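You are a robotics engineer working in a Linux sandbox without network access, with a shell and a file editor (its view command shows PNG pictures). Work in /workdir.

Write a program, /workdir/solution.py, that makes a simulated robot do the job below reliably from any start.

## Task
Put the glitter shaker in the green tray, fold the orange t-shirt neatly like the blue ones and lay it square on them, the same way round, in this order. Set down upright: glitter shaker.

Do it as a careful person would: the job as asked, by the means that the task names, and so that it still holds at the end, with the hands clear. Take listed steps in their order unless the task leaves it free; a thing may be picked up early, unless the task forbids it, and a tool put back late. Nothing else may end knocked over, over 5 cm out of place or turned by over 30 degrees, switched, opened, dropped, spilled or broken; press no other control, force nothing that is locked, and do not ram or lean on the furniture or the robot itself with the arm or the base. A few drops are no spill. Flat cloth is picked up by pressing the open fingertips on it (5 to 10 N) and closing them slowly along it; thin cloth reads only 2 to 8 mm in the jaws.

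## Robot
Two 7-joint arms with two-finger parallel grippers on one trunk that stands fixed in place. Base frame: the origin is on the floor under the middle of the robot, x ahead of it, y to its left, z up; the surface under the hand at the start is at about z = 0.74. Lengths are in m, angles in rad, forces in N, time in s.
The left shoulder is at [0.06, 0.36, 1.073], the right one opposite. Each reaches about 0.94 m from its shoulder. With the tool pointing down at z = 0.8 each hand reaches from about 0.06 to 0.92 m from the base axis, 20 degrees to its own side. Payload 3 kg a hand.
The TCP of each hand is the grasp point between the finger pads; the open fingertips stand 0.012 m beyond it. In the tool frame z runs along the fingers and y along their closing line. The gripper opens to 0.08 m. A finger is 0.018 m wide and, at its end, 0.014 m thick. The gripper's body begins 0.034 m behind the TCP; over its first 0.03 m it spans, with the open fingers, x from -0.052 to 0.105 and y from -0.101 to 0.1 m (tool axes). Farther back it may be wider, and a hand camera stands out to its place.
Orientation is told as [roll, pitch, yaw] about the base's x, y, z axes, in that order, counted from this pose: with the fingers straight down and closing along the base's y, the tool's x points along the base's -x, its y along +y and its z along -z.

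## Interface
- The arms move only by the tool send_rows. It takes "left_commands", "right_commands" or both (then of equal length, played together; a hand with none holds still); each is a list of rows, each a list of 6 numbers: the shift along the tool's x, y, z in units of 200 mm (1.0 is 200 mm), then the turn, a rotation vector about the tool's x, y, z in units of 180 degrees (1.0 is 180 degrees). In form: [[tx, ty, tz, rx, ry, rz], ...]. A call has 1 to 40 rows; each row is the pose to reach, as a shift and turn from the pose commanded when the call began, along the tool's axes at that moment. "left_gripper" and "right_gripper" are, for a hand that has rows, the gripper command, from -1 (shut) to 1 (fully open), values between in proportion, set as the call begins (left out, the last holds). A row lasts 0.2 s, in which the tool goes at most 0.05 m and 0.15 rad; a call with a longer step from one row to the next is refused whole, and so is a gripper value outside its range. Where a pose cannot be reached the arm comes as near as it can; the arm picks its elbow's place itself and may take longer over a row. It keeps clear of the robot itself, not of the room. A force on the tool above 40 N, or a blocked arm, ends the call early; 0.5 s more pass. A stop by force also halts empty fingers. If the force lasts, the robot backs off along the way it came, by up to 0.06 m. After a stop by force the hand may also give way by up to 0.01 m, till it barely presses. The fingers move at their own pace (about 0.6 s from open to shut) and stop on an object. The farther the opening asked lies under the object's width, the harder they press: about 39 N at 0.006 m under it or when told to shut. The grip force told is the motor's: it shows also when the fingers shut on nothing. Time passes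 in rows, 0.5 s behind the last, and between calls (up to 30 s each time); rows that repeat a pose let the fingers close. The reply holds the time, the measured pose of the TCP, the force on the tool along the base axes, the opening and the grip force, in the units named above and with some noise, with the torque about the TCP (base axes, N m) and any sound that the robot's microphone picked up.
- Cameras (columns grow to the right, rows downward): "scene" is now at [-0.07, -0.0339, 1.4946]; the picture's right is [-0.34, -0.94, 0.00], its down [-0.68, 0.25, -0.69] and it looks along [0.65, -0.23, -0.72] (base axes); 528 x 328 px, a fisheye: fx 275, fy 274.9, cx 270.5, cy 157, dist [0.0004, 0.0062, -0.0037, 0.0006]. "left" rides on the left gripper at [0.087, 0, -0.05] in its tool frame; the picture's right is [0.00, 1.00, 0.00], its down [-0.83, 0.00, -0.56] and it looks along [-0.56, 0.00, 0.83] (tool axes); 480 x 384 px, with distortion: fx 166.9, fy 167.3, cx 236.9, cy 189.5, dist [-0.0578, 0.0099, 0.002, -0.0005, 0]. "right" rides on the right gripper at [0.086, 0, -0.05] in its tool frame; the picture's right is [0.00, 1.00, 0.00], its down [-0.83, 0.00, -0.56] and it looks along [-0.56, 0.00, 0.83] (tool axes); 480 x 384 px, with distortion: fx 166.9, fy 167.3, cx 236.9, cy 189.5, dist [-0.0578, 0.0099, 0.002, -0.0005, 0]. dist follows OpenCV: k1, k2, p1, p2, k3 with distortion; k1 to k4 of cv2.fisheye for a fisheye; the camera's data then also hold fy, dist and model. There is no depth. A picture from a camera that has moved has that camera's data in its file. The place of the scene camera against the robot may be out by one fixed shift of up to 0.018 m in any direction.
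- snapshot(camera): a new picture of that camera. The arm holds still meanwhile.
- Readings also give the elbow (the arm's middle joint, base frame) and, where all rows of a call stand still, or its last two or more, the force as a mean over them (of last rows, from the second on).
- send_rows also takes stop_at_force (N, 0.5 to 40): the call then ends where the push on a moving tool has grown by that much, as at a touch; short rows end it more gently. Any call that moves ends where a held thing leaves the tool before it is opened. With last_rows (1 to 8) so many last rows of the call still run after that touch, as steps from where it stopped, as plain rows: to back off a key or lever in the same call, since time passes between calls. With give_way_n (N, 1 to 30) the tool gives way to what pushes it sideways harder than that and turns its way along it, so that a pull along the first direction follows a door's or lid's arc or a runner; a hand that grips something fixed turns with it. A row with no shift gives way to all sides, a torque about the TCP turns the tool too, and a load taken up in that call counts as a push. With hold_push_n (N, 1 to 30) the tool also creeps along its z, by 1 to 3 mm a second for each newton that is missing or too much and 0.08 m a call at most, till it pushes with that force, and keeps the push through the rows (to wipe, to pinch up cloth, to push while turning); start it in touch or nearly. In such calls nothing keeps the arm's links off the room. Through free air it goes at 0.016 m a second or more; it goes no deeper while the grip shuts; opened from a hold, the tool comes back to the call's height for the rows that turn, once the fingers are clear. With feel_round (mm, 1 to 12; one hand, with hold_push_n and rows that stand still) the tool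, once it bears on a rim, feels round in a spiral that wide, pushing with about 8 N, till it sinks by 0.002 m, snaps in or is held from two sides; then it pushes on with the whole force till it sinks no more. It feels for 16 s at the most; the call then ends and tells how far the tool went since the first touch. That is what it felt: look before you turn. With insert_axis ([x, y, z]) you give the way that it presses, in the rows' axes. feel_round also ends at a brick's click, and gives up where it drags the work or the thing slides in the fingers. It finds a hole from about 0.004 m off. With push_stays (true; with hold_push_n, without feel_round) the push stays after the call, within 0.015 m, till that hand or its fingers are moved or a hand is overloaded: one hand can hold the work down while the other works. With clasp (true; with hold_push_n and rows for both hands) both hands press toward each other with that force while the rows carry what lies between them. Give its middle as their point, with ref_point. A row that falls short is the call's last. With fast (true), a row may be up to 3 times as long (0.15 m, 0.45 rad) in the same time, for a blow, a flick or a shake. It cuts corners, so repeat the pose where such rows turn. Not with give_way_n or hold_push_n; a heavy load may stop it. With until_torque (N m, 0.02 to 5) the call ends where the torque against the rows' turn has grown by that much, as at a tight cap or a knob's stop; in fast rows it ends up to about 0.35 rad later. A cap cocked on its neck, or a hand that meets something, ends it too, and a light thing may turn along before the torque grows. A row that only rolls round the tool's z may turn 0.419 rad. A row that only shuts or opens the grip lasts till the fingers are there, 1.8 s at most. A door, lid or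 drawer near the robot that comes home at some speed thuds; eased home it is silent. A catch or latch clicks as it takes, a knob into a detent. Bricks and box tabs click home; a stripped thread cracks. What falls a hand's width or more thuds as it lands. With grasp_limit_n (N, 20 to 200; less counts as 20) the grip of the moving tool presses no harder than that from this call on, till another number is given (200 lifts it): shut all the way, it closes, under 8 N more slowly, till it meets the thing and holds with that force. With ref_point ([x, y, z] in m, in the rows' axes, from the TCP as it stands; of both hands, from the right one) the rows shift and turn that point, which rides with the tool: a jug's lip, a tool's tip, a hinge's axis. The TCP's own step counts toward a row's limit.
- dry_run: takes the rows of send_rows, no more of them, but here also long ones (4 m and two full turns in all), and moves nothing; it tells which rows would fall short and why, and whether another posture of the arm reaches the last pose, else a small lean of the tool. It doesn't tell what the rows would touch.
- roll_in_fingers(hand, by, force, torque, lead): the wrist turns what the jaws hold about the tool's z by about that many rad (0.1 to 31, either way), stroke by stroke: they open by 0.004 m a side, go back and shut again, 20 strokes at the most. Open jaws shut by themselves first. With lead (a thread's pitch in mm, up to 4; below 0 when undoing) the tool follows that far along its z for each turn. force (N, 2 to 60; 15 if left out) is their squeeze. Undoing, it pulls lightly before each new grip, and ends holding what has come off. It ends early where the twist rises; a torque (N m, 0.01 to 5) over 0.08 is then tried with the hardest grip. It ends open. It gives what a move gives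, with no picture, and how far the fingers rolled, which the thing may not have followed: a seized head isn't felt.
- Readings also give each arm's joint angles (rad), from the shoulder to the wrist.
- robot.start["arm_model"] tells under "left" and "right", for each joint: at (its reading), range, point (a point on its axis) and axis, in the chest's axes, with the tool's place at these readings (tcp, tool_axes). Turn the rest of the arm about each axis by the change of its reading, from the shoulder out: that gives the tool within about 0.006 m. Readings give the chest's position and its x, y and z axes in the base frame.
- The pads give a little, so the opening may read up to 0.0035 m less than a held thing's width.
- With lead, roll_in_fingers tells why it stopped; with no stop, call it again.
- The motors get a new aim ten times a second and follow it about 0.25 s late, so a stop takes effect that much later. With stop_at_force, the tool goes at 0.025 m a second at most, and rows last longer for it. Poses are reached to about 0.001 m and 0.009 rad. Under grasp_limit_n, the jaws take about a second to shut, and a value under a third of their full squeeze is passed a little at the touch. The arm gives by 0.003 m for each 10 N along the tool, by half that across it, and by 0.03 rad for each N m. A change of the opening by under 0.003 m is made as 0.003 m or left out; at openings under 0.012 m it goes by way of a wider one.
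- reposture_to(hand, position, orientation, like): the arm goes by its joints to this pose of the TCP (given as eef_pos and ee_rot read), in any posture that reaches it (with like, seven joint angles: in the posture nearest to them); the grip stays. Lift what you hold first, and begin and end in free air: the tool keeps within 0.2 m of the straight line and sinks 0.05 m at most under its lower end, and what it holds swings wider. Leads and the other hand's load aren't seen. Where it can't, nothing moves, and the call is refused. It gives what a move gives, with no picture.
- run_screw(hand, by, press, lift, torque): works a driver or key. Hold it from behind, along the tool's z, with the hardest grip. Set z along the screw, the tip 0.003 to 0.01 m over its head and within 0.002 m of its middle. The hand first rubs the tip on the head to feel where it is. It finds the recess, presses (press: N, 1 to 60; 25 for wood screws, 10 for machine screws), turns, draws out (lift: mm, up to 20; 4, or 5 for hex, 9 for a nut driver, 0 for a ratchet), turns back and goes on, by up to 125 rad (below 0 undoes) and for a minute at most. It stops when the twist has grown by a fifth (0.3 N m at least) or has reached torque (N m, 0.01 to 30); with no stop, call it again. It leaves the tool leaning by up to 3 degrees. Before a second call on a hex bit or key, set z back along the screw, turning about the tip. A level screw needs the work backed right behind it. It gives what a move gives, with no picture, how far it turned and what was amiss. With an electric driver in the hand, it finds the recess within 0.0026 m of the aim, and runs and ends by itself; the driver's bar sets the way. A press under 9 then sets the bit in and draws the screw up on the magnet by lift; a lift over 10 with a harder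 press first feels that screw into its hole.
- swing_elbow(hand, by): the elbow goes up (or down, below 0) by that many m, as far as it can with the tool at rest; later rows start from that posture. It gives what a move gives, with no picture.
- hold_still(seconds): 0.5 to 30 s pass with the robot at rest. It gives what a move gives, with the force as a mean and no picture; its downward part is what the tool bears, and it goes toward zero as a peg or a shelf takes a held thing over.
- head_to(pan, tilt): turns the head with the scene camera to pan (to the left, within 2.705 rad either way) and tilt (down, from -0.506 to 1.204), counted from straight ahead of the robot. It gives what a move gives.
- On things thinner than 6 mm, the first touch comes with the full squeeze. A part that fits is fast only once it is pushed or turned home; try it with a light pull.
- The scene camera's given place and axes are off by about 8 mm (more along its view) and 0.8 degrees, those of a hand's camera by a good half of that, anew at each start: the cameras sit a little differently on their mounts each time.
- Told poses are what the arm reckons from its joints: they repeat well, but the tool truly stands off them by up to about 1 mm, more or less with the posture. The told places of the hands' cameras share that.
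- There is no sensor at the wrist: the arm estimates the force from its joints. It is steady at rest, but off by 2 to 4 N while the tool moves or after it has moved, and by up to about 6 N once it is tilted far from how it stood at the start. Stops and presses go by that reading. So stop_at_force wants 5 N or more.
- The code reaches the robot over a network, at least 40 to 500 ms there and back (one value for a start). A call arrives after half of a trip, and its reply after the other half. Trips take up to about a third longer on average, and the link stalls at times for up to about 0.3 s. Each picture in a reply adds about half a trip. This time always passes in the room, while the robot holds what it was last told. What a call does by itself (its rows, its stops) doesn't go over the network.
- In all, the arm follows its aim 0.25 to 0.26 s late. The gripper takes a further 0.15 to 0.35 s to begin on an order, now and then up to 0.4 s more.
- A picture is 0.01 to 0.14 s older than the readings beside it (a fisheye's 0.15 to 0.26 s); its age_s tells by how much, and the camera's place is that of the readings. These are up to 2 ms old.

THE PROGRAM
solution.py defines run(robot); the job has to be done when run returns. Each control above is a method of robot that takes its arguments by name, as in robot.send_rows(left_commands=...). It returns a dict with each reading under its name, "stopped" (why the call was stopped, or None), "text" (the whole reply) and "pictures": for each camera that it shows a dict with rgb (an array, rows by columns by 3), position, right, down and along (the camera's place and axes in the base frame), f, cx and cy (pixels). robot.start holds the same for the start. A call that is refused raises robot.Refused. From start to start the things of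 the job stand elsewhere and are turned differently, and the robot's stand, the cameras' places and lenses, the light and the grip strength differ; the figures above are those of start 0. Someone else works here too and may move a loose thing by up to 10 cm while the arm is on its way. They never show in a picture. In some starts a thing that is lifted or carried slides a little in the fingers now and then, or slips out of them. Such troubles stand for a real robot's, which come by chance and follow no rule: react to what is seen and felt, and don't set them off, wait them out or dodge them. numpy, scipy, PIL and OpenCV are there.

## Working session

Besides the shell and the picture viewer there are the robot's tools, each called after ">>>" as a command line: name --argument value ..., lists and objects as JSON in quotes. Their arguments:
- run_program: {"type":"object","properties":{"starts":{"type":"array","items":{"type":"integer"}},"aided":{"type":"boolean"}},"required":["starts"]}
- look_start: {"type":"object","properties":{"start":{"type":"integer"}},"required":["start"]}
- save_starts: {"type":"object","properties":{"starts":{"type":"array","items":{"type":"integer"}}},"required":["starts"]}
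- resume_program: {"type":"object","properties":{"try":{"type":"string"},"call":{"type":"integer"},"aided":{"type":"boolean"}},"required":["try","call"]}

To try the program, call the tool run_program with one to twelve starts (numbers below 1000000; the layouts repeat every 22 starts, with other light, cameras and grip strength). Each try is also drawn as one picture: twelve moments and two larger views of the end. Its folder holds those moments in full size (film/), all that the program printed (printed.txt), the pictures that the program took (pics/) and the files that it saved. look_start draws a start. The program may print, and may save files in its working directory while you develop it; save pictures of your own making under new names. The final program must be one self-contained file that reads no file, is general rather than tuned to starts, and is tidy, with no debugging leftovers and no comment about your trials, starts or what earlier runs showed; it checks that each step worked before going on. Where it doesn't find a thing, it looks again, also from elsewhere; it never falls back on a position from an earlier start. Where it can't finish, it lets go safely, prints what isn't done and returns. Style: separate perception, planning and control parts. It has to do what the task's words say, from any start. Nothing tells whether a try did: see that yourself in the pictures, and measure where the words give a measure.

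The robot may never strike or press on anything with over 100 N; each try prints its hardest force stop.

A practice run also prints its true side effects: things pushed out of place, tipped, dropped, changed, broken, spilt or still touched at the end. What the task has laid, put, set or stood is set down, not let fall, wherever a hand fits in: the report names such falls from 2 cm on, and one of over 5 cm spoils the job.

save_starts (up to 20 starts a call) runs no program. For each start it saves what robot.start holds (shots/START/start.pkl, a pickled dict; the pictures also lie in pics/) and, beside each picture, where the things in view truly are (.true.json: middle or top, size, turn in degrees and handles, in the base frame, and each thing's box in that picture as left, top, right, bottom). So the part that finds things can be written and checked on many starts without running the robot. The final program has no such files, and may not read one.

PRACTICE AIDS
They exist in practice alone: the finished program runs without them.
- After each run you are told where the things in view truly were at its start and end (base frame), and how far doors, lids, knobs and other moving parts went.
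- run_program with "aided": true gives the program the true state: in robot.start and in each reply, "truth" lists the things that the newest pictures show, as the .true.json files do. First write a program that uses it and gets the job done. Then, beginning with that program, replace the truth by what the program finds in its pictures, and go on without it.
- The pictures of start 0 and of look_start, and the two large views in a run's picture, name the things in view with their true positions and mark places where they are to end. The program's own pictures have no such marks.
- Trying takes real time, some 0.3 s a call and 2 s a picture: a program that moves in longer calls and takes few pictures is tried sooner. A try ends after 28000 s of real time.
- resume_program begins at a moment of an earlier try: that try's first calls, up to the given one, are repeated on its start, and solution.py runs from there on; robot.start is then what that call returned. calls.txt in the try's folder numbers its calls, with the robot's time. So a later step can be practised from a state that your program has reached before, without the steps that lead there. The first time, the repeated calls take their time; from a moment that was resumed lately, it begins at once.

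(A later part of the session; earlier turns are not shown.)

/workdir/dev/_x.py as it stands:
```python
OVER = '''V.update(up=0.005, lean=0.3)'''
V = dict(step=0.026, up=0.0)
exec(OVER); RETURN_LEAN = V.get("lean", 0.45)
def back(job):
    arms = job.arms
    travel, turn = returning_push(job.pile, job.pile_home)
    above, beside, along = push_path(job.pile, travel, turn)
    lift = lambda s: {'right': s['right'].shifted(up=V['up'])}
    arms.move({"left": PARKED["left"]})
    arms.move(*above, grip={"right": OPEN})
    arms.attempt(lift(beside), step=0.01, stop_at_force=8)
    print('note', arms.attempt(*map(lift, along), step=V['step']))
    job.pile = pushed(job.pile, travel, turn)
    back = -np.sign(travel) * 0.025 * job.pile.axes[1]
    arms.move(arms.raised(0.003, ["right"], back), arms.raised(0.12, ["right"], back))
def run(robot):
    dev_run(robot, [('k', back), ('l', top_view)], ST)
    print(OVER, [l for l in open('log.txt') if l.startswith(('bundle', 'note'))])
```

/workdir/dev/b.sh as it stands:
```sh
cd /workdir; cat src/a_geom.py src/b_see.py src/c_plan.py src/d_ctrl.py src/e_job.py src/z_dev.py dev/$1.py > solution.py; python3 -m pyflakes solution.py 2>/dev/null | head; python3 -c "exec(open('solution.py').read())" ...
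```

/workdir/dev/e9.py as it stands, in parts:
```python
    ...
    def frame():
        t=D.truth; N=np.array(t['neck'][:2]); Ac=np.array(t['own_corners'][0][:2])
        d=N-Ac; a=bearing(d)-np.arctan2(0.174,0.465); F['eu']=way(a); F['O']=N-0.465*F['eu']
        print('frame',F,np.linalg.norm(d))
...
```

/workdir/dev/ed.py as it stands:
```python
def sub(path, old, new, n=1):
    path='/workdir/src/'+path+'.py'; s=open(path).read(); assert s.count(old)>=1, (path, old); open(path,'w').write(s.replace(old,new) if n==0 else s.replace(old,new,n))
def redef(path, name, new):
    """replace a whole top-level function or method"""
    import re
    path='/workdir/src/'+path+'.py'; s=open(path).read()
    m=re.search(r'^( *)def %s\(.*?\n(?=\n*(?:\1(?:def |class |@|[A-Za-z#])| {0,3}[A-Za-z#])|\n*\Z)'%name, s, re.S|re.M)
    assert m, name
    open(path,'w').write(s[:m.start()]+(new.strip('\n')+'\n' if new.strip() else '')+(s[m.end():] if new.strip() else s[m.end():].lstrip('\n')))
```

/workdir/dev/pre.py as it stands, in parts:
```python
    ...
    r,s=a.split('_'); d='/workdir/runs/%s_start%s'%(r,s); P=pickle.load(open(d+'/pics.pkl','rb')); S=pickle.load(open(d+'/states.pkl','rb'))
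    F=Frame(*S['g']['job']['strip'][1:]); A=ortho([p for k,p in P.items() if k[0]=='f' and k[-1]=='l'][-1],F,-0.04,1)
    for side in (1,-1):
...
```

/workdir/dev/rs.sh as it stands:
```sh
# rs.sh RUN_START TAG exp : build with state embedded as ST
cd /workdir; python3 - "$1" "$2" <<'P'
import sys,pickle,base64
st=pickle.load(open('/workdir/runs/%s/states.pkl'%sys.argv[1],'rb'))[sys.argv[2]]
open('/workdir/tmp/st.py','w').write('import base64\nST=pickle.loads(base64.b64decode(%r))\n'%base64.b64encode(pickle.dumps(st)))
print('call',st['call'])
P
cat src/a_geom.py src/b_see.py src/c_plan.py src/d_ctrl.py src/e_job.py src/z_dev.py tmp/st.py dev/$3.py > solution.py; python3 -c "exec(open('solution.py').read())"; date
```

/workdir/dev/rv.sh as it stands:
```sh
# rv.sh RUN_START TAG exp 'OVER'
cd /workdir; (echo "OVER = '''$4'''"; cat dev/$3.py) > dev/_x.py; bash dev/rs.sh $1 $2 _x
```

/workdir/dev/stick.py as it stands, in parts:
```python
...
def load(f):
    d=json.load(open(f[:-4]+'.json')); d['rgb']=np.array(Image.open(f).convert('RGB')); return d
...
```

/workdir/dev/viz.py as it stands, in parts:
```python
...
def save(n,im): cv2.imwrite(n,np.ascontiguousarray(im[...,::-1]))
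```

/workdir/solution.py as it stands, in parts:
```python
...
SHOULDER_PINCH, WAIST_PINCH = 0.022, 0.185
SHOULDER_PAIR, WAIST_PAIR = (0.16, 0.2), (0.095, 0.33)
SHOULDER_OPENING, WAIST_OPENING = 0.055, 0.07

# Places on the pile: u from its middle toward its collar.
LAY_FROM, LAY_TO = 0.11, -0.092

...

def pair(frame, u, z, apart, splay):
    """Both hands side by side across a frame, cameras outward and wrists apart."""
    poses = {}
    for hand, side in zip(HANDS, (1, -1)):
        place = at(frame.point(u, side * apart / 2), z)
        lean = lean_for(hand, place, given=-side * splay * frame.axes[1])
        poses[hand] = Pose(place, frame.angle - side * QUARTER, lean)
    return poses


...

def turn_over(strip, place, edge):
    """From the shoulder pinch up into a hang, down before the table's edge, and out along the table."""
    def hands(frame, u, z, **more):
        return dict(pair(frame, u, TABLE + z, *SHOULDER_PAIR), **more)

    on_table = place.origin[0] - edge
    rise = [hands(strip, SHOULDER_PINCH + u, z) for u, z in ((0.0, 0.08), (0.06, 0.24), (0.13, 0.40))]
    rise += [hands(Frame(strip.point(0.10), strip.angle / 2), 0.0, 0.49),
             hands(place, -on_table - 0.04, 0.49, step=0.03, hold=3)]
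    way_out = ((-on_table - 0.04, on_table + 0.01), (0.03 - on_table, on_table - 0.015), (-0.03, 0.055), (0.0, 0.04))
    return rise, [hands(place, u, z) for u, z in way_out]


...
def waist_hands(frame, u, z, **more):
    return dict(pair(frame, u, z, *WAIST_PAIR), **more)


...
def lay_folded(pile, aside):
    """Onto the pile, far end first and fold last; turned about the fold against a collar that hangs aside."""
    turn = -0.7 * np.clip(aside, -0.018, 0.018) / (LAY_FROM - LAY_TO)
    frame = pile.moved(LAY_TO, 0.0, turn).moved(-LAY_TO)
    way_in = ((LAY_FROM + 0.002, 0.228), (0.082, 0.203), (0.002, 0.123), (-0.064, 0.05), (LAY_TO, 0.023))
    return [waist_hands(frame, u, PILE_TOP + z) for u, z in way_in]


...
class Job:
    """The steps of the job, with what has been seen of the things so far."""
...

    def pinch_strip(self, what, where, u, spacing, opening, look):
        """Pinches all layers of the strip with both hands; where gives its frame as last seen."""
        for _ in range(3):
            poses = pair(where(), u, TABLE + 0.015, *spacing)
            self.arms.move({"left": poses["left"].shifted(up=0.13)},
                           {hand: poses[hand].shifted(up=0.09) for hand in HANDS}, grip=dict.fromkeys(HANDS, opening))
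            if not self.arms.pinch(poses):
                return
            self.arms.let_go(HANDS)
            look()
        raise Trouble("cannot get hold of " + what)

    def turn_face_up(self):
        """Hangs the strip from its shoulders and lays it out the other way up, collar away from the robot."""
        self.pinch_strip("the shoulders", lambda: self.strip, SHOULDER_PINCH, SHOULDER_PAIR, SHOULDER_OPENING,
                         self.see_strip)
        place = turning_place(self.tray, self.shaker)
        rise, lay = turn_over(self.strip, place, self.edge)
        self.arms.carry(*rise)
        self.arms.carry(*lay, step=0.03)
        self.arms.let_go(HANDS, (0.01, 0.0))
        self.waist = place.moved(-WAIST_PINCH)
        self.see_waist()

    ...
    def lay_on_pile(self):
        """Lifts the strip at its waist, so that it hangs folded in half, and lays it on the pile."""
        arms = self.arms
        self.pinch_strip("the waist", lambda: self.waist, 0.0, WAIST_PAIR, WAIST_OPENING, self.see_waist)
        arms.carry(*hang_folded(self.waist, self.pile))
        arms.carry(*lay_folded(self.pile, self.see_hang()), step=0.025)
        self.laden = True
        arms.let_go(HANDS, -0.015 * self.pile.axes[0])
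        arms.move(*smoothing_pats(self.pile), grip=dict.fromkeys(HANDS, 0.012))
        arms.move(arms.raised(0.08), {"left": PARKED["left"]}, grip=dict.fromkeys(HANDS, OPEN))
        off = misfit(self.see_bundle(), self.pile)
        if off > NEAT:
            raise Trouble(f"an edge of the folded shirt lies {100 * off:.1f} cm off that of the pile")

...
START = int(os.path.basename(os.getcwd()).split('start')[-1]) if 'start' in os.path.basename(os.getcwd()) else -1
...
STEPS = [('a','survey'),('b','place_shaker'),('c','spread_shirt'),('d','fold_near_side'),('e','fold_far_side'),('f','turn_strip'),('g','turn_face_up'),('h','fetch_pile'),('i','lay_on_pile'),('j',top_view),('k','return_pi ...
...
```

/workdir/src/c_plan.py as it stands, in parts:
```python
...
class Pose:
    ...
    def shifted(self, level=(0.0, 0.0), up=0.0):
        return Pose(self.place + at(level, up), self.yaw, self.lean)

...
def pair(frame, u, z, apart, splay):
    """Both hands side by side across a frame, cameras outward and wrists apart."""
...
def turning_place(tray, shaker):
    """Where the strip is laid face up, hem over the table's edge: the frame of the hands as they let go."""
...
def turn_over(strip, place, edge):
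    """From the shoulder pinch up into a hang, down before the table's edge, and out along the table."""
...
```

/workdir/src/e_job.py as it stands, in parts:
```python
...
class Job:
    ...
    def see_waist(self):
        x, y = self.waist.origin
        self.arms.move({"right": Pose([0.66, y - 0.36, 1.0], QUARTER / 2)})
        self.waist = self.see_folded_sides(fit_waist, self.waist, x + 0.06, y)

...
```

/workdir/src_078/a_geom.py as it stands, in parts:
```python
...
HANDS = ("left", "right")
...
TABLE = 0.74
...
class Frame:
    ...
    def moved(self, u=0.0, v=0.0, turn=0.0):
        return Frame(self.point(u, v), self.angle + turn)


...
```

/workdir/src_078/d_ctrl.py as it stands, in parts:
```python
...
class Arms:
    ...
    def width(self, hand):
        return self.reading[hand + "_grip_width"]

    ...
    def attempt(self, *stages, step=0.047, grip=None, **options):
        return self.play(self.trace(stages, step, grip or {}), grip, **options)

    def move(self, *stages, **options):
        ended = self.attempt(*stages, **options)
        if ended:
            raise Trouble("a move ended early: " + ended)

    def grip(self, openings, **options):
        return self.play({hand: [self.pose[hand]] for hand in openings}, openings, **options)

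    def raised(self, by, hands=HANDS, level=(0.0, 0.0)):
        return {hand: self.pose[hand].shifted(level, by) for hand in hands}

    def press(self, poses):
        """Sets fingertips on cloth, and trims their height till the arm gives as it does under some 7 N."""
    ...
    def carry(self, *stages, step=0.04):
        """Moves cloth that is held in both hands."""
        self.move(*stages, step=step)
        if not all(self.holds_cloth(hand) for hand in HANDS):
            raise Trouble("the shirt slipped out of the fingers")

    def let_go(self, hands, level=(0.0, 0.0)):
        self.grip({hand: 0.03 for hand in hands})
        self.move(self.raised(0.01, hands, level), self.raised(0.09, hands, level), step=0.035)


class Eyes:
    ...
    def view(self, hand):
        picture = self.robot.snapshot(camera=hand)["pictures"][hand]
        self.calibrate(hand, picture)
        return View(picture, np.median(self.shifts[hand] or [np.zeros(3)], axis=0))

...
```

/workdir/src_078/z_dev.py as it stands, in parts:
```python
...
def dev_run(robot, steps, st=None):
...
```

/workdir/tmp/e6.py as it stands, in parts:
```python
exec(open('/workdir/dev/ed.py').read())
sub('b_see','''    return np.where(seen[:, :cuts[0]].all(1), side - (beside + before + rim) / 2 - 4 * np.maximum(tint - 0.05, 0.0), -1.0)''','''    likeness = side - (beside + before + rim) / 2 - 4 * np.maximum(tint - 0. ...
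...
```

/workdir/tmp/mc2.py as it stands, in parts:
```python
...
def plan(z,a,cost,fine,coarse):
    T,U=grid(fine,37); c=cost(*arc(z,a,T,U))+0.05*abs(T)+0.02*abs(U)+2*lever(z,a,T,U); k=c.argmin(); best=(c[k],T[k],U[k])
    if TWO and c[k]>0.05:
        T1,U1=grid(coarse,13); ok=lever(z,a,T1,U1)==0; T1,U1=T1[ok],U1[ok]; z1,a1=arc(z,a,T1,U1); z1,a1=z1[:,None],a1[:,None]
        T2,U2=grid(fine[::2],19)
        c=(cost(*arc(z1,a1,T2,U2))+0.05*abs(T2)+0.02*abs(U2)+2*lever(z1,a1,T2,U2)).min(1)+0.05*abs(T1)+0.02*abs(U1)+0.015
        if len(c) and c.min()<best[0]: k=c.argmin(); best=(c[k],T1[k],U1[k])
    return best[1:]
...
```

View /workdir/tmp/b.png

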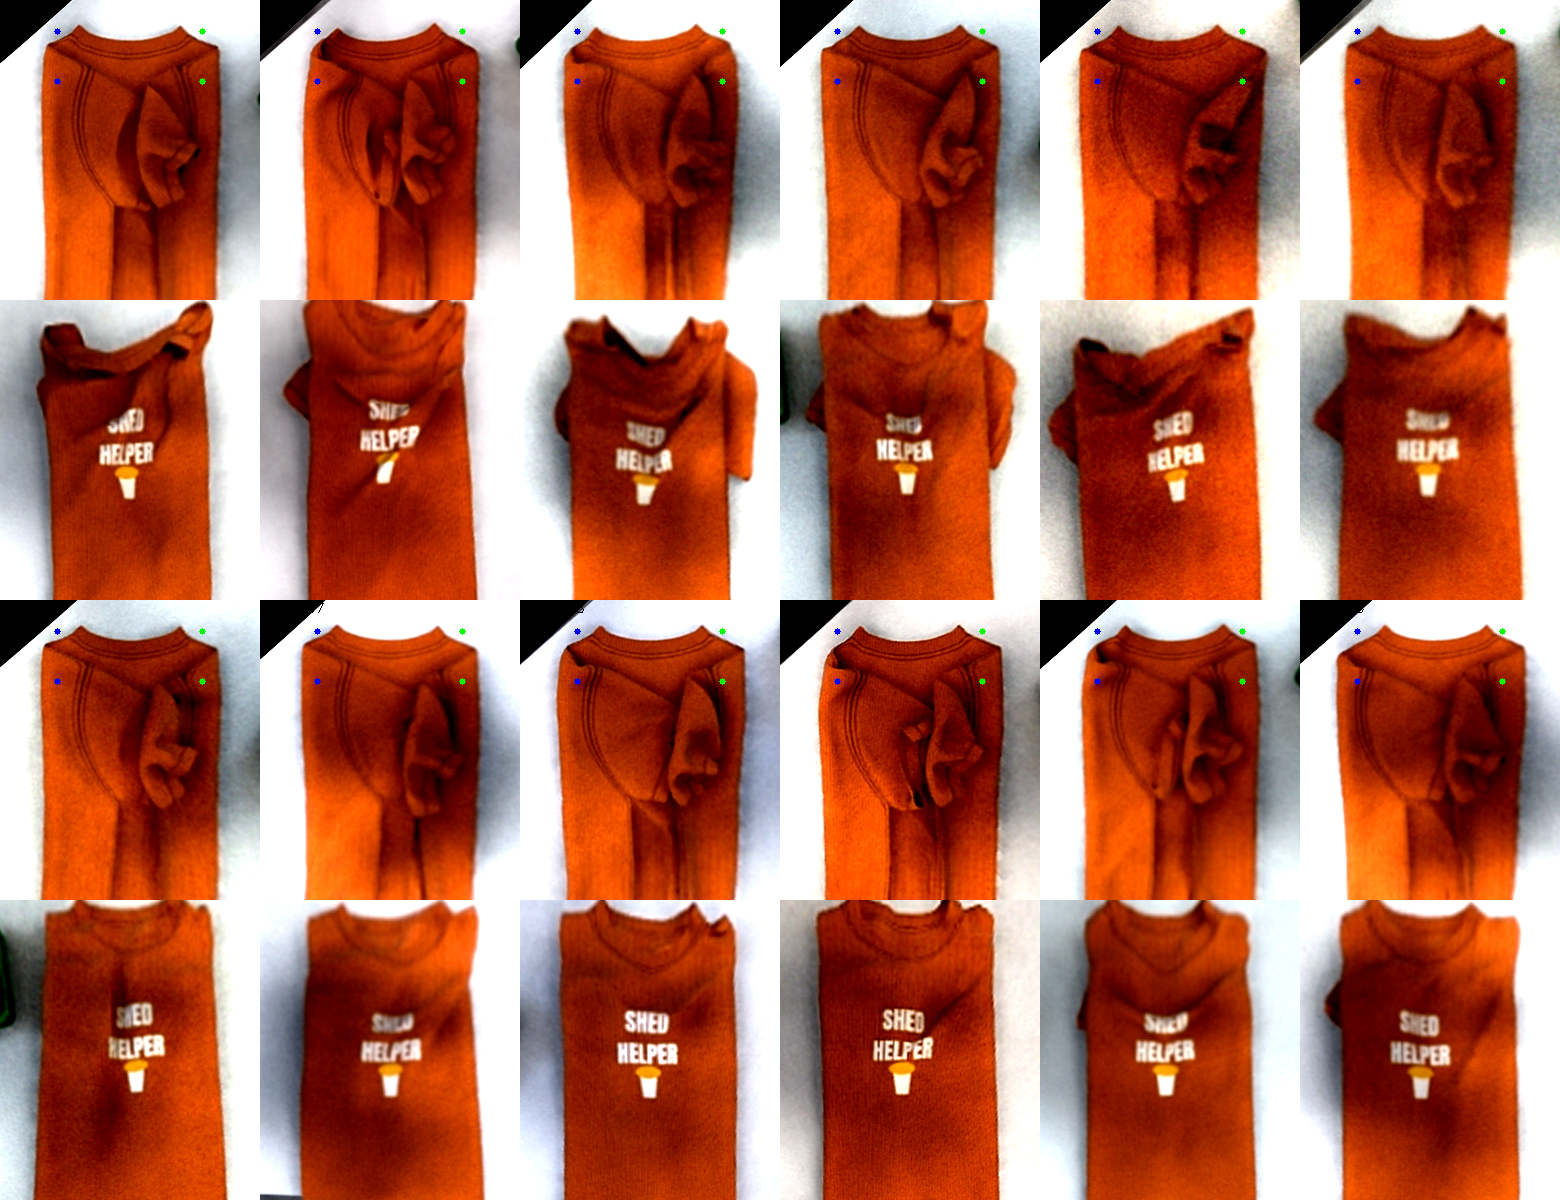

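```bash
cd /workdir; cat > dev/t28.py <<'E'
V = dict(opening=0.055, u=0.022, tilt=0.0, apart=0.16, spread=0.0, pics=False)
exec(OVER)
def turn(job):
    global SHOULDER_PAIR, SHOULDER_PINCH
    arms = job.arms
    SHOULDER_PAIR, SHOULDER_PINCH = (V['apart'], 0.2), V['u']
    poses = pair(job.strip, V['u'], TABLE + 0.015, *SHOULDER_PAIR)
    for p in poses.values(): p.lean = p.lean + V['tilt'] * job.strip.axes[0]
    arms.move({"left": poses["left"].shifted(up=0.13)}, {hand: poses[hand].shifted(up=0.09) for hand in HANDS}, grip=dict.fromkeys(HANDS, V['opening']))
    def pics():
        if V['pics']: job.eyes.view('left'); job.eyes.view('right')
    arms.press(poses); pics()
    arms.grip({hand: 0.0 for hand in poses}); w0 = [arms.width(h) for h in HANDS]
    arms.attempt(arms.raised(0.015, poses), step=0.01); w1 = [arms.width(h) for h in HANDS]; pics()
    place = turning_place(job.tray, job.shaker)
    SHOULDER_PAIR = (V['apart'] + V['spread'], 0.2)
    rise, lay = turn_over(job.strip, place, job.edge)
    arms.carry(*rise); pics()
    arms.carry(*lay, step=0.03); w2 = [arms.width(h) for h in HANDS]; pics()
    arms.let_go(HANDS, (0.01, 0.0))
    job.waist = place.moved(V['u'] - 0.207)
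    job.see_waist()
    print('widths', w0, w1, w2)
def run(robot):
    dev_run(robot, [('g', turn), ('h', lambda job: None)], ST)
    print(OVER, [l for l in open('log.txt') if l.startswith(('strip', 'widths'))])
E
bash dev/rv.sh 084_start4 g t28 'V.update(pics=True)'
```

```text
call 76
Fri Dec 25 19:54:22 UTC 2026
```

>>> resume_program --try "084_start4" --call 76 --aided true

```text
start 4: the program ran to its end; ended at 185 s after 19 calls; force stops 0; side effects: none; picture: runs/085_start4/film.png
truly, at the start (base frame, m): glitter shaker middle [0.614, -0.151, 0.766], turned -164.0 degrees; green tray top [0.773, 0.347, 0.744], turned -77.0 degrees; orange t-shirt middle [0.79, 0.103, 0.75], its own corners (two of the hem, then the upper outer ends) [[0.739, 0.204, 0.767], [0.713, 0.166, 0.742], [0.813, 0.286, 0.758], [0.728, -0.162, 0.741]], the middle of its top edge [0.75, 0.027, 0.772], 42% lying open; folded blue t-shirt middle [0.77, -0.452, 0.771], turned -61.0 degrees; small tray middle [0.773, 0.347, 0.752], turned -77.0 degrees; folded blue t-shirt middle [0.782, -0.453, 0.75], turned -64.0 degrees
truly, at the end (base frame, m): glitter shaker middle [0.771, 0.345, 0.77], turned -165.0 degrees; green tray top [0.773, 0.347, 0.744], turned -77.0 degrees; orange t-shirt middle [0.678, 0.082, 0.741], its own corners (two of the hem, then the upper outer ends) [[0.508, 0.073, 0.655], [0.513, 0.037, 0.66], [0.804, 0.059, 0.741], [0.77, 0.203, 0.741]], the middle of its top edge [0.877, 0.098, 0.742], 41% lying open; folded blue t-shirt middle [0.77, -0.452, 0.771], turned -61.0 degrees; folded blue t-shirt middle [0.782, -0.453, 0.75], turned -64.0 degrees; small tray middle [0.773, 0.347, 0.752], turned -77.0 degrees
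DONE
V.update(pics=True) ['strip [0.6457893  0.07587535] 3.939794850230222 0.17948992721246368\n', 'widths [0.0024, 0.0046] [0.0024, 0.0045] [0.0024, 0.0043]\n']
```

```bash
cd /workdir; cat > dev/gp.py <<'E'
import pickle,numpy as np,sys
from PIL import Image
rows=[]
for a in sys.argv[1:]:
    r,s=a.split('_'); P=pickle.load(open('/workdir/runs/%s_start%s/pics.pkl'%(r,s),'rb'))
    ks=[k for k in P if k[0]=='g'][:8]
    f=lambda k:np.clip(P[k]['rgb'][:340,40:440]*(200/np.percentile(P[k]['rgb'],92)),0,255).astype(np.uint8)
    rows+=[np.hstack([f(k) for k in ks if k[-1]==h]) for h in 'lr']
Image.fromarray(np.vstack(rows)).save('/workdir/tmp/b.png')
E
python3 dev/gp.py 085_4; cut -c1-160 runs/085_start4/log.txt
```

```text
== g call 0 real 529
  1 t152 n29 l[0.6567, 0.2691, 0.8451] F[0.1, -1.5, 0.0] w0.055 r[0.552, 0.1469, 0.8442] F[0.4, -0.8, 1.2] w0.0549
  2 t154 n6 l[0.6576, 0.2686, 0.7573] F[-1.8, -0.5, 3.3] w0.0549 r[0.553, 0.1473, 0.7574] F[-1.3, -0.3, 8.7] w0.0549
  3 PIC g0l glitter [0.771, 0.345, 0.77] -165.0 0 | shirt ABCD [[0.972, -0.057, 0.764], [0.909, -0.121, 0.759], [0.698, 0.189, 0.752], [0.723, 0.198, 0.756]] N 
  4 PIC g1r glitter [0.771, 0.345, 0.77] -165.0 0 | shirt ABCD [[0.972, -0.057, 0.764], [0.909, -0.121, 0.759], [0.698, 0.189, 0.752], [0.723, 0.198, 0.756]] N 
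  5 t157 n1 l[0.6581, 0.2687, 0.7573] F[-0.7, -1.8, 4.6] w0.0024 r[0.5528, 0.1475, 0.7577] F[1.9, -2.1, 7.3] w0.0046
  6 t159 n2 l[0.6566, 0.269, 0.7694] F[-0.4, -0.2, -1.1] w0.0024 r[0.5518, 0.148, 0.7692] F[0.1, -2.2, 0.7] w0.0045
  7 PIC g2l glitter [0.771, 0.345, 0.77] -165.0 0 | shirt ABCD [[0.959, -0.038, 0.763], [0.899, -0.105, 0.759], [0.679, 0.205, 0.753], [0.704, 0.214, 0.755]] N 
  8 PIC g3r glitter [0.771, 0.345, 0.77] -165.0 0 | shirt ABCD [[0.959, -0.038, 0.763], [0.899, -0.105, 0.759], [0.679, 0.205, 0.753], [0.704, 0.214, 0.755]] N 
  9 t165 n27 l[0.4693, 0.1716, 1.2297] F[-0.2, -0.3, -0.6] w0.0024 r[0.4701, 0.0103, 1.2297] F[-0.6, -0.5, 1.9] w0.0043
  10 PIC g4l glitter [0.771, 0.345, 0.77] -165.0 0 | shirt ABCD [[0.505, 0.074, 0.793], [0.53, 0.054, 0.789], [0.548, 0.009, 1.122], [0.487, 0.185, 1.112]] N [0
  11 PIC g5r glitter [0.771, 0.345, 0.77] -165.0 0 | shirt ABCD [[0.492, 0.072, 0.793], [0.517, 0.051, 0.787], [0.547, 0.013, 1.12], [0.491, 0.187, 1.113]] N [0
  12 t172 n24 l[0.8299, 0.1695, 0.7796] F[-0.3, -0.4, -1.7] w0.0024 r[0.8307, 0.0088, 0.7804] F[-1.8, -1.5, -0.8] w0.0043
  13 PIC g6l glitter [0.771, 0.345, 0.77] -165.0 0 | shirt ABCD [[0.506, 0.072, 0.656], [0.509, 0.037, 0.661], [0.807, 0.055, 0.741], [0.771, 0.203, 0.741]] N [
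  14 PIC g7r glitter [0.771, 0.345, 0.77] -165.0 0 | shirt ABCD [[0.506, 0.072, 0.656], [0.51, 0.037, 0.661], [0.807, 0.055, 0.741], [0.771, 0.203, 0.741]] N [0
  15 t178 n1 l[0.83, 0.1698, 0.78] F[-0.6, -0.5, -1.4] w0.0304 r[0.8304, 0.009, 0.7803] F[-1.4, -2.1, 0.2] w0.0304
  16 t179 n4 l[0.8398, 0.1702, 0.8694] F[-1.3, 0.4, -0.4] w0.0304 r[0.8409, 0.0102, 0.8699] F[-0.5, -0.5, 2.2] w0.0304
  17 t182 n8 r[0.6595, -0.2703, 1.0001] F[2.1, 0.4, 0.0] w0.0304
  18 t185 n12 l[0.7052, 0.0902, 1.0399] F[0.5, -2.4, -0.5] w0.0304
  19 PIC g8l glitter [0.771, 0.345, 0.77] -165.0 0 | shirt ABCD [[0.508, 0.073, 0.655], [0.513, 0.037, 0.66], [0.804, 0.059, 0.741], [0.77, 0.203, 0.741]] N [0.
strip [0.6457893  0.07587535] 3.939794850230222 0.17948992721246368
widths [0.0024, 0.0046] [0.0024, 0.0045] [0.0024, 0.0043]
== h call 19 real 692
DONE real 692
```

View /workdir/tmp/b.png

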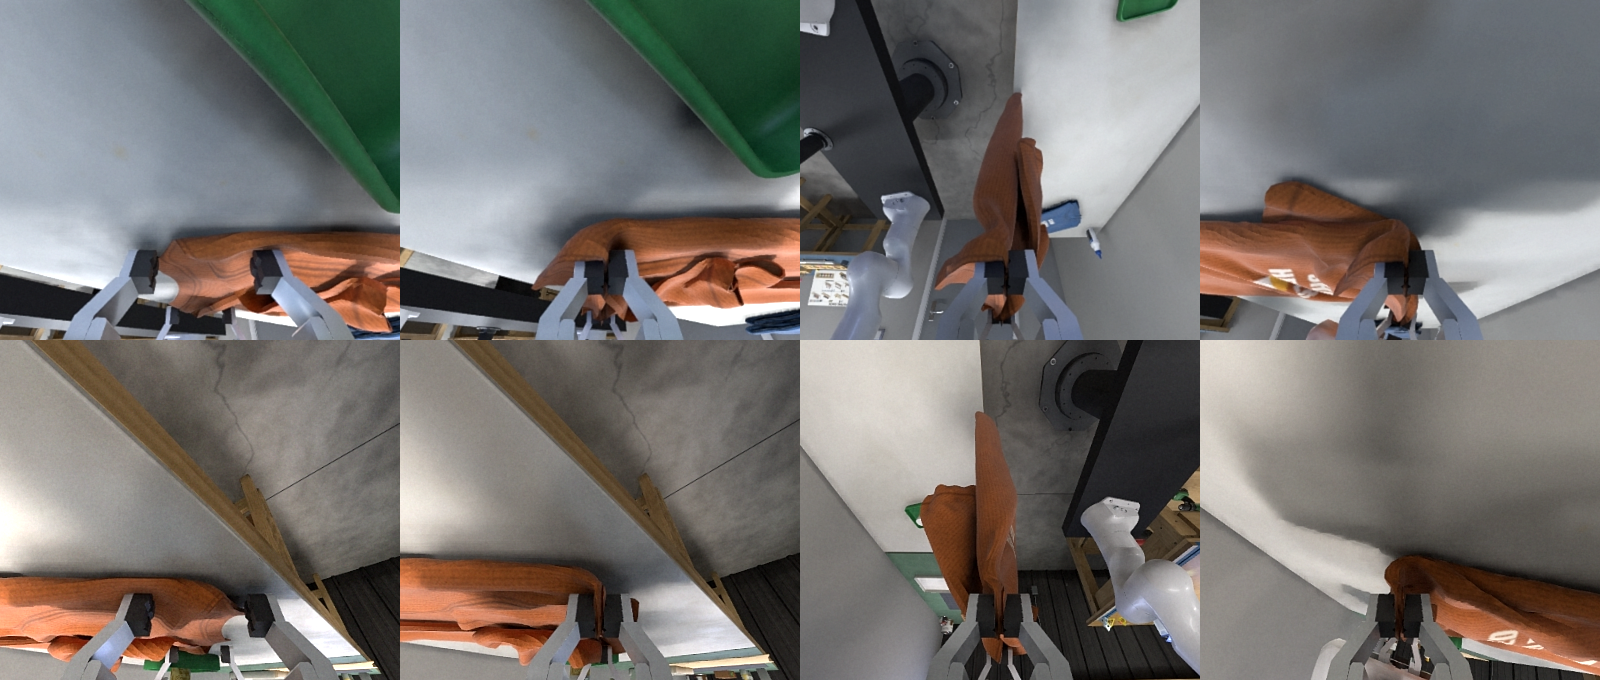

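```bash
cd /workdir; bash dev/rv.sh 084_start4 g t28 'V.update(pics=True, tilt=0.06)'
```

```text
call 76
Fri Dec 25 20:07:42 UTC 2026
```

>>> resume_program --try "084_start4" --call 76 --aided true

```text
start 4: the program ran to its end; ended at 188 s after 20 calls; force stops 0; side effects: none; picture: runs/086_start4/film.png
truly, at the start (base frame, m): glitter shaker middle [0.614, -0.151, 0.766], turned -164.0 degrees; green tray top [0.773, 0.347, 0.744], turned -77.0 degrees; orange t-shirt middle [0.79, 0.103, 0.75], its own corners (two of the hem, then the upper outer ends) [[0.739, 0.204, 0.767], [0.713, 0.166, 0.742], [0.813, 0.286, 0.758], [0.728, -0.162, 0.741]], the middle of its top edge [0.75, 0.027, 0.772], 42% lying open; folded blue t-shirt middle [0.77, -0.452, 0.771], turned -61.0 degrees; small tray middle [0.773, 0.347, 0.752], turned -77.0 degrees; folded blue t-shirt middle [0.782, -0.453, 0.75], turned -64.0 degrees
truly, at the end (base frame, m): glitter shaker middle [0.771, 0.345, 0.77], turned -165.0 degrees; green tray top [0.773, 0.347, 0.744], turned -77.0 degrees; orange t-shirt middle [0.684, 0.09, 0.741], its own corners (two of the hem, then the upper outer ends) [[0.51, 0.096, 0.657], [0.511, 0.044, 0.667], [0.783, 0.13, 0.751], [0.78, 0.21, 0.742]], the middle of its top edge [0.884, 0.108, 0.746], 43% lying open; folded blue t-shirt middle [0.77, -0.452, 0.771], turned -61.0 degrees; folded blue t-shirt middle [0.782, -0.453, 0.75], turned -64.0 degrees; small tray middle [0.773, 0.347, 0.752], turned -77.0 degrees
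DONE
V.update(pics=True, tilt=0.06) ['strip [0.64578908 0.08151547] 3.49640043045962 0.1894816295020046\n', 'widths [0.0067, 0.0076] [0.0066, 0.0043] [0.0065, 0.0042]\n']
```

```bash
cd /workdir; bash dev/rv.sh 084_start4 g t28 'V.update(pics=True, tilt=0.06, opening=0.04, u=0.012)'
```

```text
call 76
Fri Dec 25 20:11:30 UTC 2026
```

>>> resume_program --try "084_start4" --call 76 --aided true

```text
start 4: the program ran to its end; ended at 180 s after 20 calls; force stops 0; side effects: none; picture: runs/087_start4/film.png
truly, at the start (base frame, m): glitter shaker middle [0.614, -0.151, 0.766], turned -164.0 degrees; green tray top [0.773, 0.347, 0.744], turned -77.0 degrees; orange t-shirt middle [0.79, 0.103, 0.75], its own corners (two of the hem, then the upper outer ends) [[0.739, 0.204, 0.767], [0.713, 0.166, 0.742], [0.813, 0.286, 0.758], [0.728, -0.162, 0.741]], the middle of its top edge [0.75, 0.027, 0.772], 42% lying open; folded blue t-shirt middle [0.77, -0.452, 0.771], turned -61.0 degrees; small tray middle [0.773, 0.347, 0.752], turned -77.0 degrees; folded blue t-shirt middle [0.782, -0.453, 0.75], turned -64.0 degrees
truly, at the end (base frame, m): glitter shaker middle [0.771, 0.345, 0.77], turned -165.0 degrees; green tray top [0.773, 0.347, 0.744], turned -77.0 degrees; orange t-shirt middle [0.664, 0.091, 0.738], its own corners (two of the hem, then the upper outer ends) [[0.509, 0.081, 0.644], [0.502, 0.044, 0.64], [0.759, 0.108, 0.741], [0.744, 0.221, 0.744]], the middle of its top edge [0.863, 0.1, 0.742], 41% lying open; folded blue t-shirt middle [0.77, -0.452, 0.771], turned -61.0 degrees; folded blue t-shirt middle [0.782, -0.453, 0.75], turned -64.0 degrees; small tray middle [0.773, 0.347, 0.752], turned -77.0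 degrees
DONE
V.update(pics=True, tilt=0.06, opening=0.04, u=0.012) ['strip [0.63579276 0.08538643] 2.596880014168236 0.18446417767097673\n', 'widths [0.0037, 0.0029] [0.0034, 0.0029] [0.0034, 0.0027]\n']
```

```bash
cd /workdir; python3 dev/gp.py 086_4 087_4; cp tmp/b.png tmp/c.png; sed -i "s/A=ortho(\[p for k,p in P.items() if k\[0\]=='f' and k\[-1\]=='l'\]\[-1\],F,-0.04,1)/A=ortho(([p for k,p in P.items() if k[0]=='f' and k[-1]=='l'] or list(P.values()))[-1],F,-0.04,1)/" dev/pre.py; python3 dev/faceup.py 085 086 087
```

```text
085_start4 w 189 ang 4.6  left 25 right 0  end 206
086_start4 w 198 ang 4.5  left 23 right -2  end 207
```

View /workdir/tmp/c.png

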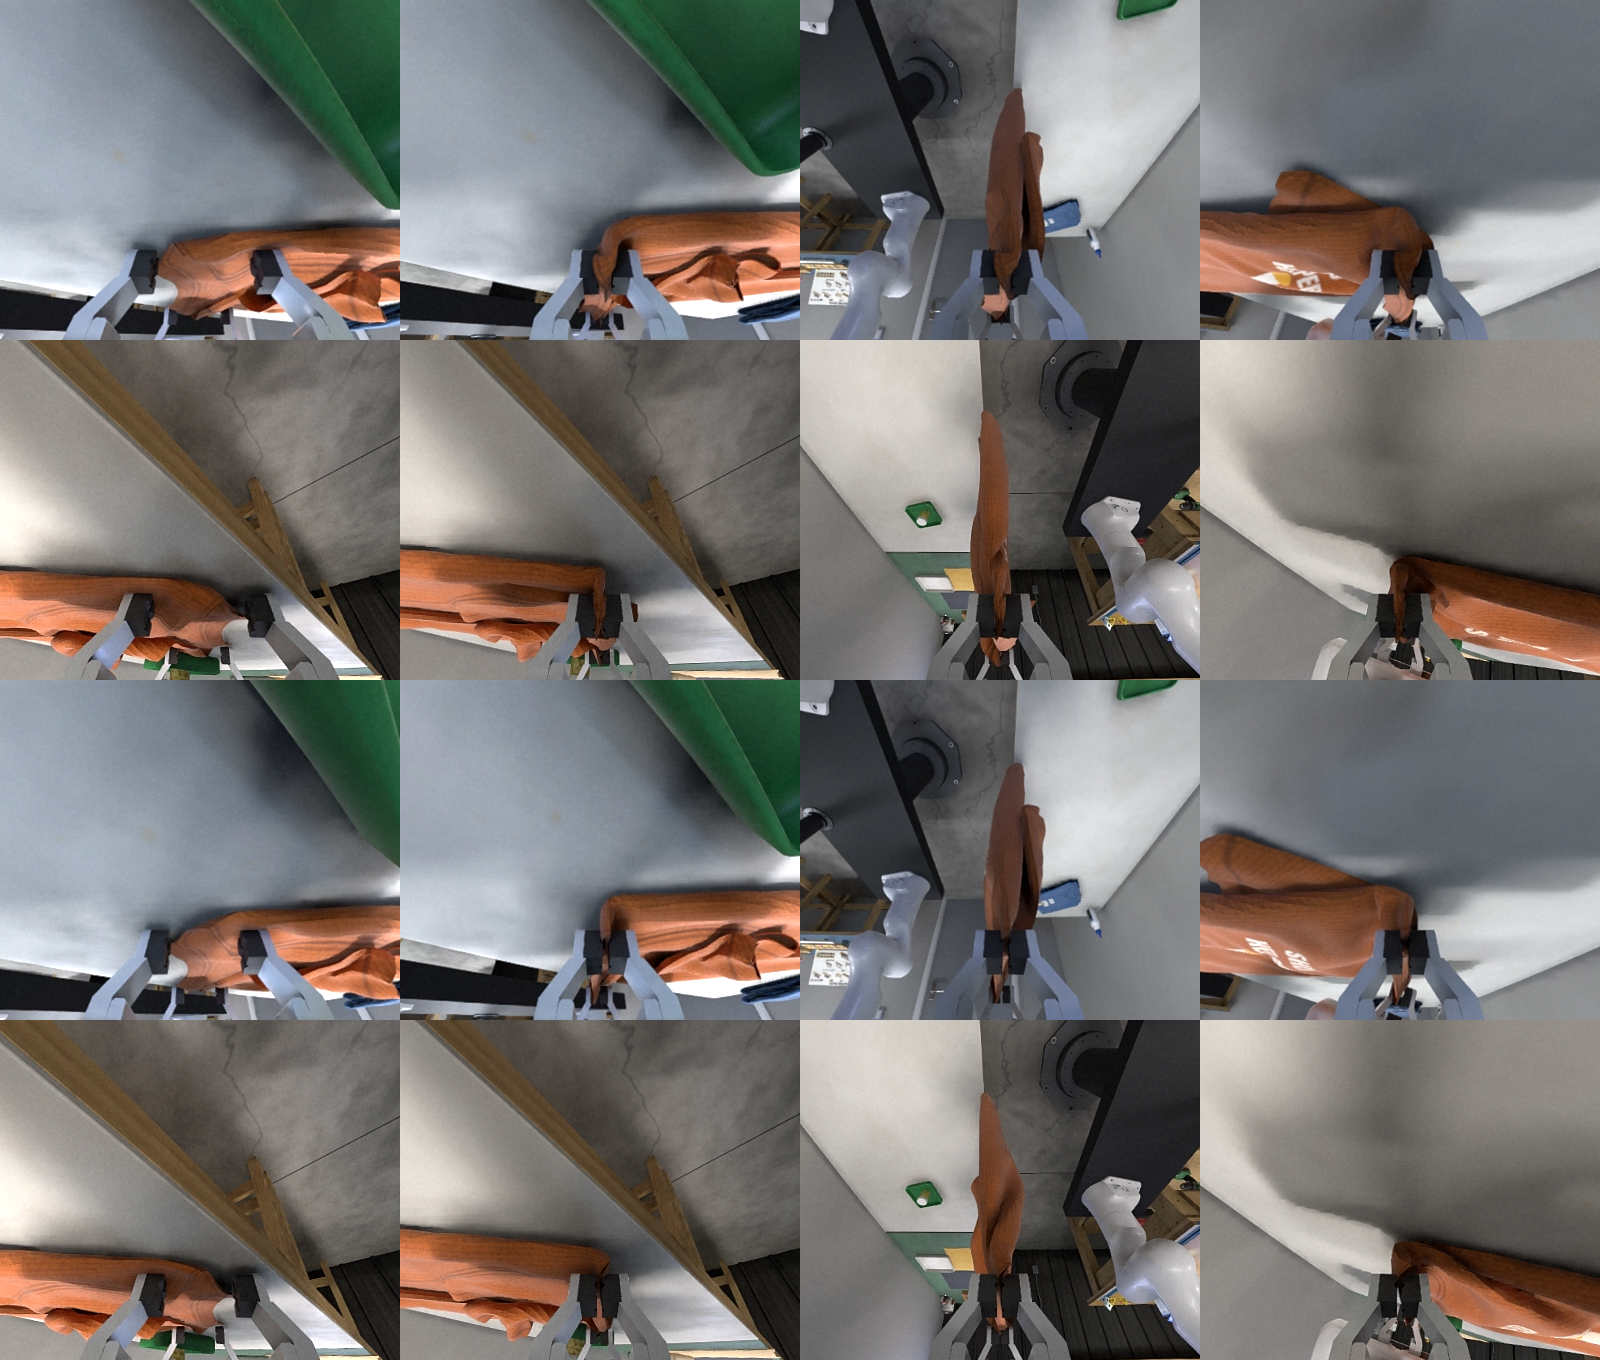

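View /workdir/tmp/b.png

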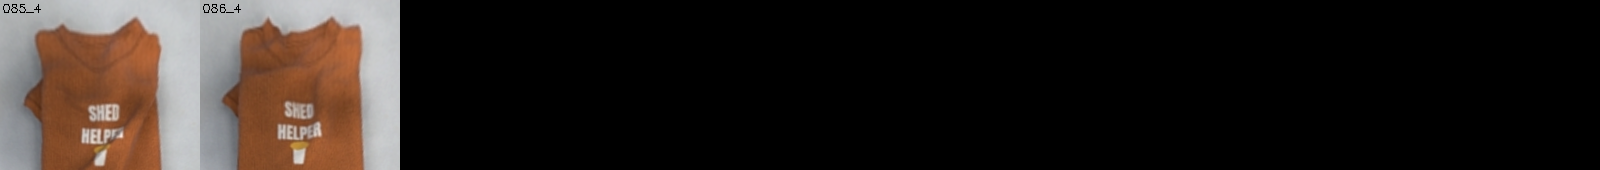

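```bash
cd /workdir; python3 - <<'E'
exec(open('/workdir/dev/ed.py').read())
sub('c_plan','SHOULDER_OPENING, WAIST_OPENING = 0.055, 0.07','SHOULDER_OPENING, WAIST_OPENING = 0.055, 0.063')
sub('c_plan','LAY_FROM, LAY_TO = 0.11, -0.092','LAY_FROM, LAY_TO = 0.11, -0.094')
sub('c_plan','way_in = ((LAY_FROM + 0.002, 0.228), (0.082, 0.203), (0.002, 0.123), (-0.064, 0.05), (LAY_TO, 0.023))','way_in = ((LAY_FROM, 0.231), (0.08, 0.206), (0.0, 0.126), (-0.066, 0.05), (LAY_TO, 0.023))')
sub('c_plan','turn = -0.7 *','turn = -0.4 *')
sub('c_plan','''def pair(frame, u, z, apart, splay):
    """Both hands side by side across a frame, cameras outward and wrists apart."""''','''def pair(frame, u, z, apart, splay, pitch=0.0):
    """Both hands side by side across a frame, cameras outward and wrists apart; a pitch lowers the rear fingertips."""''')
sub('c_plan','given=-side * splay * frame.axes[1])','given=[pitch, -side * splay] @ frame.axes)')
sub('c_plan','''def turn_over(strip''','''def shoulder_pinch(strip):
    """One fingertip on the folded layers and one, lower, on the table, so that no layer slips under it."""
    return pair(strip, SHOULDER_PINCH, TABLE + 0.016, *SHOULDER_PAIR, SHOULDER_PITCH)


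def turn_over(strip''')
sub('c_plan','SHOULDER_OPENING, WAIST_OPENING','SHOULDER_PITCH = 0.06\nSHOULDER_OPENING, WAIST_OPENING')
sub('e_job','''    def pinch_strip(self, what, where, u, spacing, opening, look):
        """Pinches all layers of the strip with both hands; where gives its frame as last seen."""''','''    def pinch_strip(self, what, plan, opening, look):
        """Pinches all layers of the strip with both hands; plan gives their poses from what was last seen."""''')
sub('e_job','poses = pair(where(), u, TABLE + 0.015, *spacing)','poses = plan()')
sub('e_job','''        self.pinch_strip("the shoulders", lambda: self.strip, SHOULDER_PINCH, SHOULDER_PAIR, SHOULDER_OPENING,
                         self.see_strip)''','''        self.pinch_strip("the shoulders", lambda: shoulder_pinch(self.strip), SHOULDER_OPENING, self.see_strip)''')
sub('e_job','lambda: self.waist, 0.0, WAIST_PAIR, WAIST_OPENING','lambda: waist_hands(self.waist, 0.0, TABLE + 0.015), WAIST_OPENING')
E
cat > dev/t26.py <<'E'
NEAT = 0.06
if START % 2:
    SHOULDER_OPENING, SHOULDER_PINCH, SHOULDER_PAIR = 0.068, 0.0285, (0.15, 0.2); WAIST_PINCH = 0.207 - SHOULDER_PINCH
_hang = Job.see_hang
def hang(self):
    r = _hang(self); print('note aside', r); return r
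Job.see_hang = hang
def run(robot):
    dev_run(robot, STEPS)
E
bash dev/b.sh t26; grep -n "pinch_strip" solution.py
```

```text
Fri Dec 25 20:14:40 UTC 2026
1211:    def pinch_strip(self, what, plan, opening, look):
1225:        self.pinch_strip("the shoulders", lambda: shoulder_pinch(self.strip), SHOULDER_OPENING, self.see_strip)
1283:        self.pinch_strip("the waist", lambda: waist_hands(self.waist, 0.0, TABLE + 0.015), WAIST_OPENING, self.see_waist)
```

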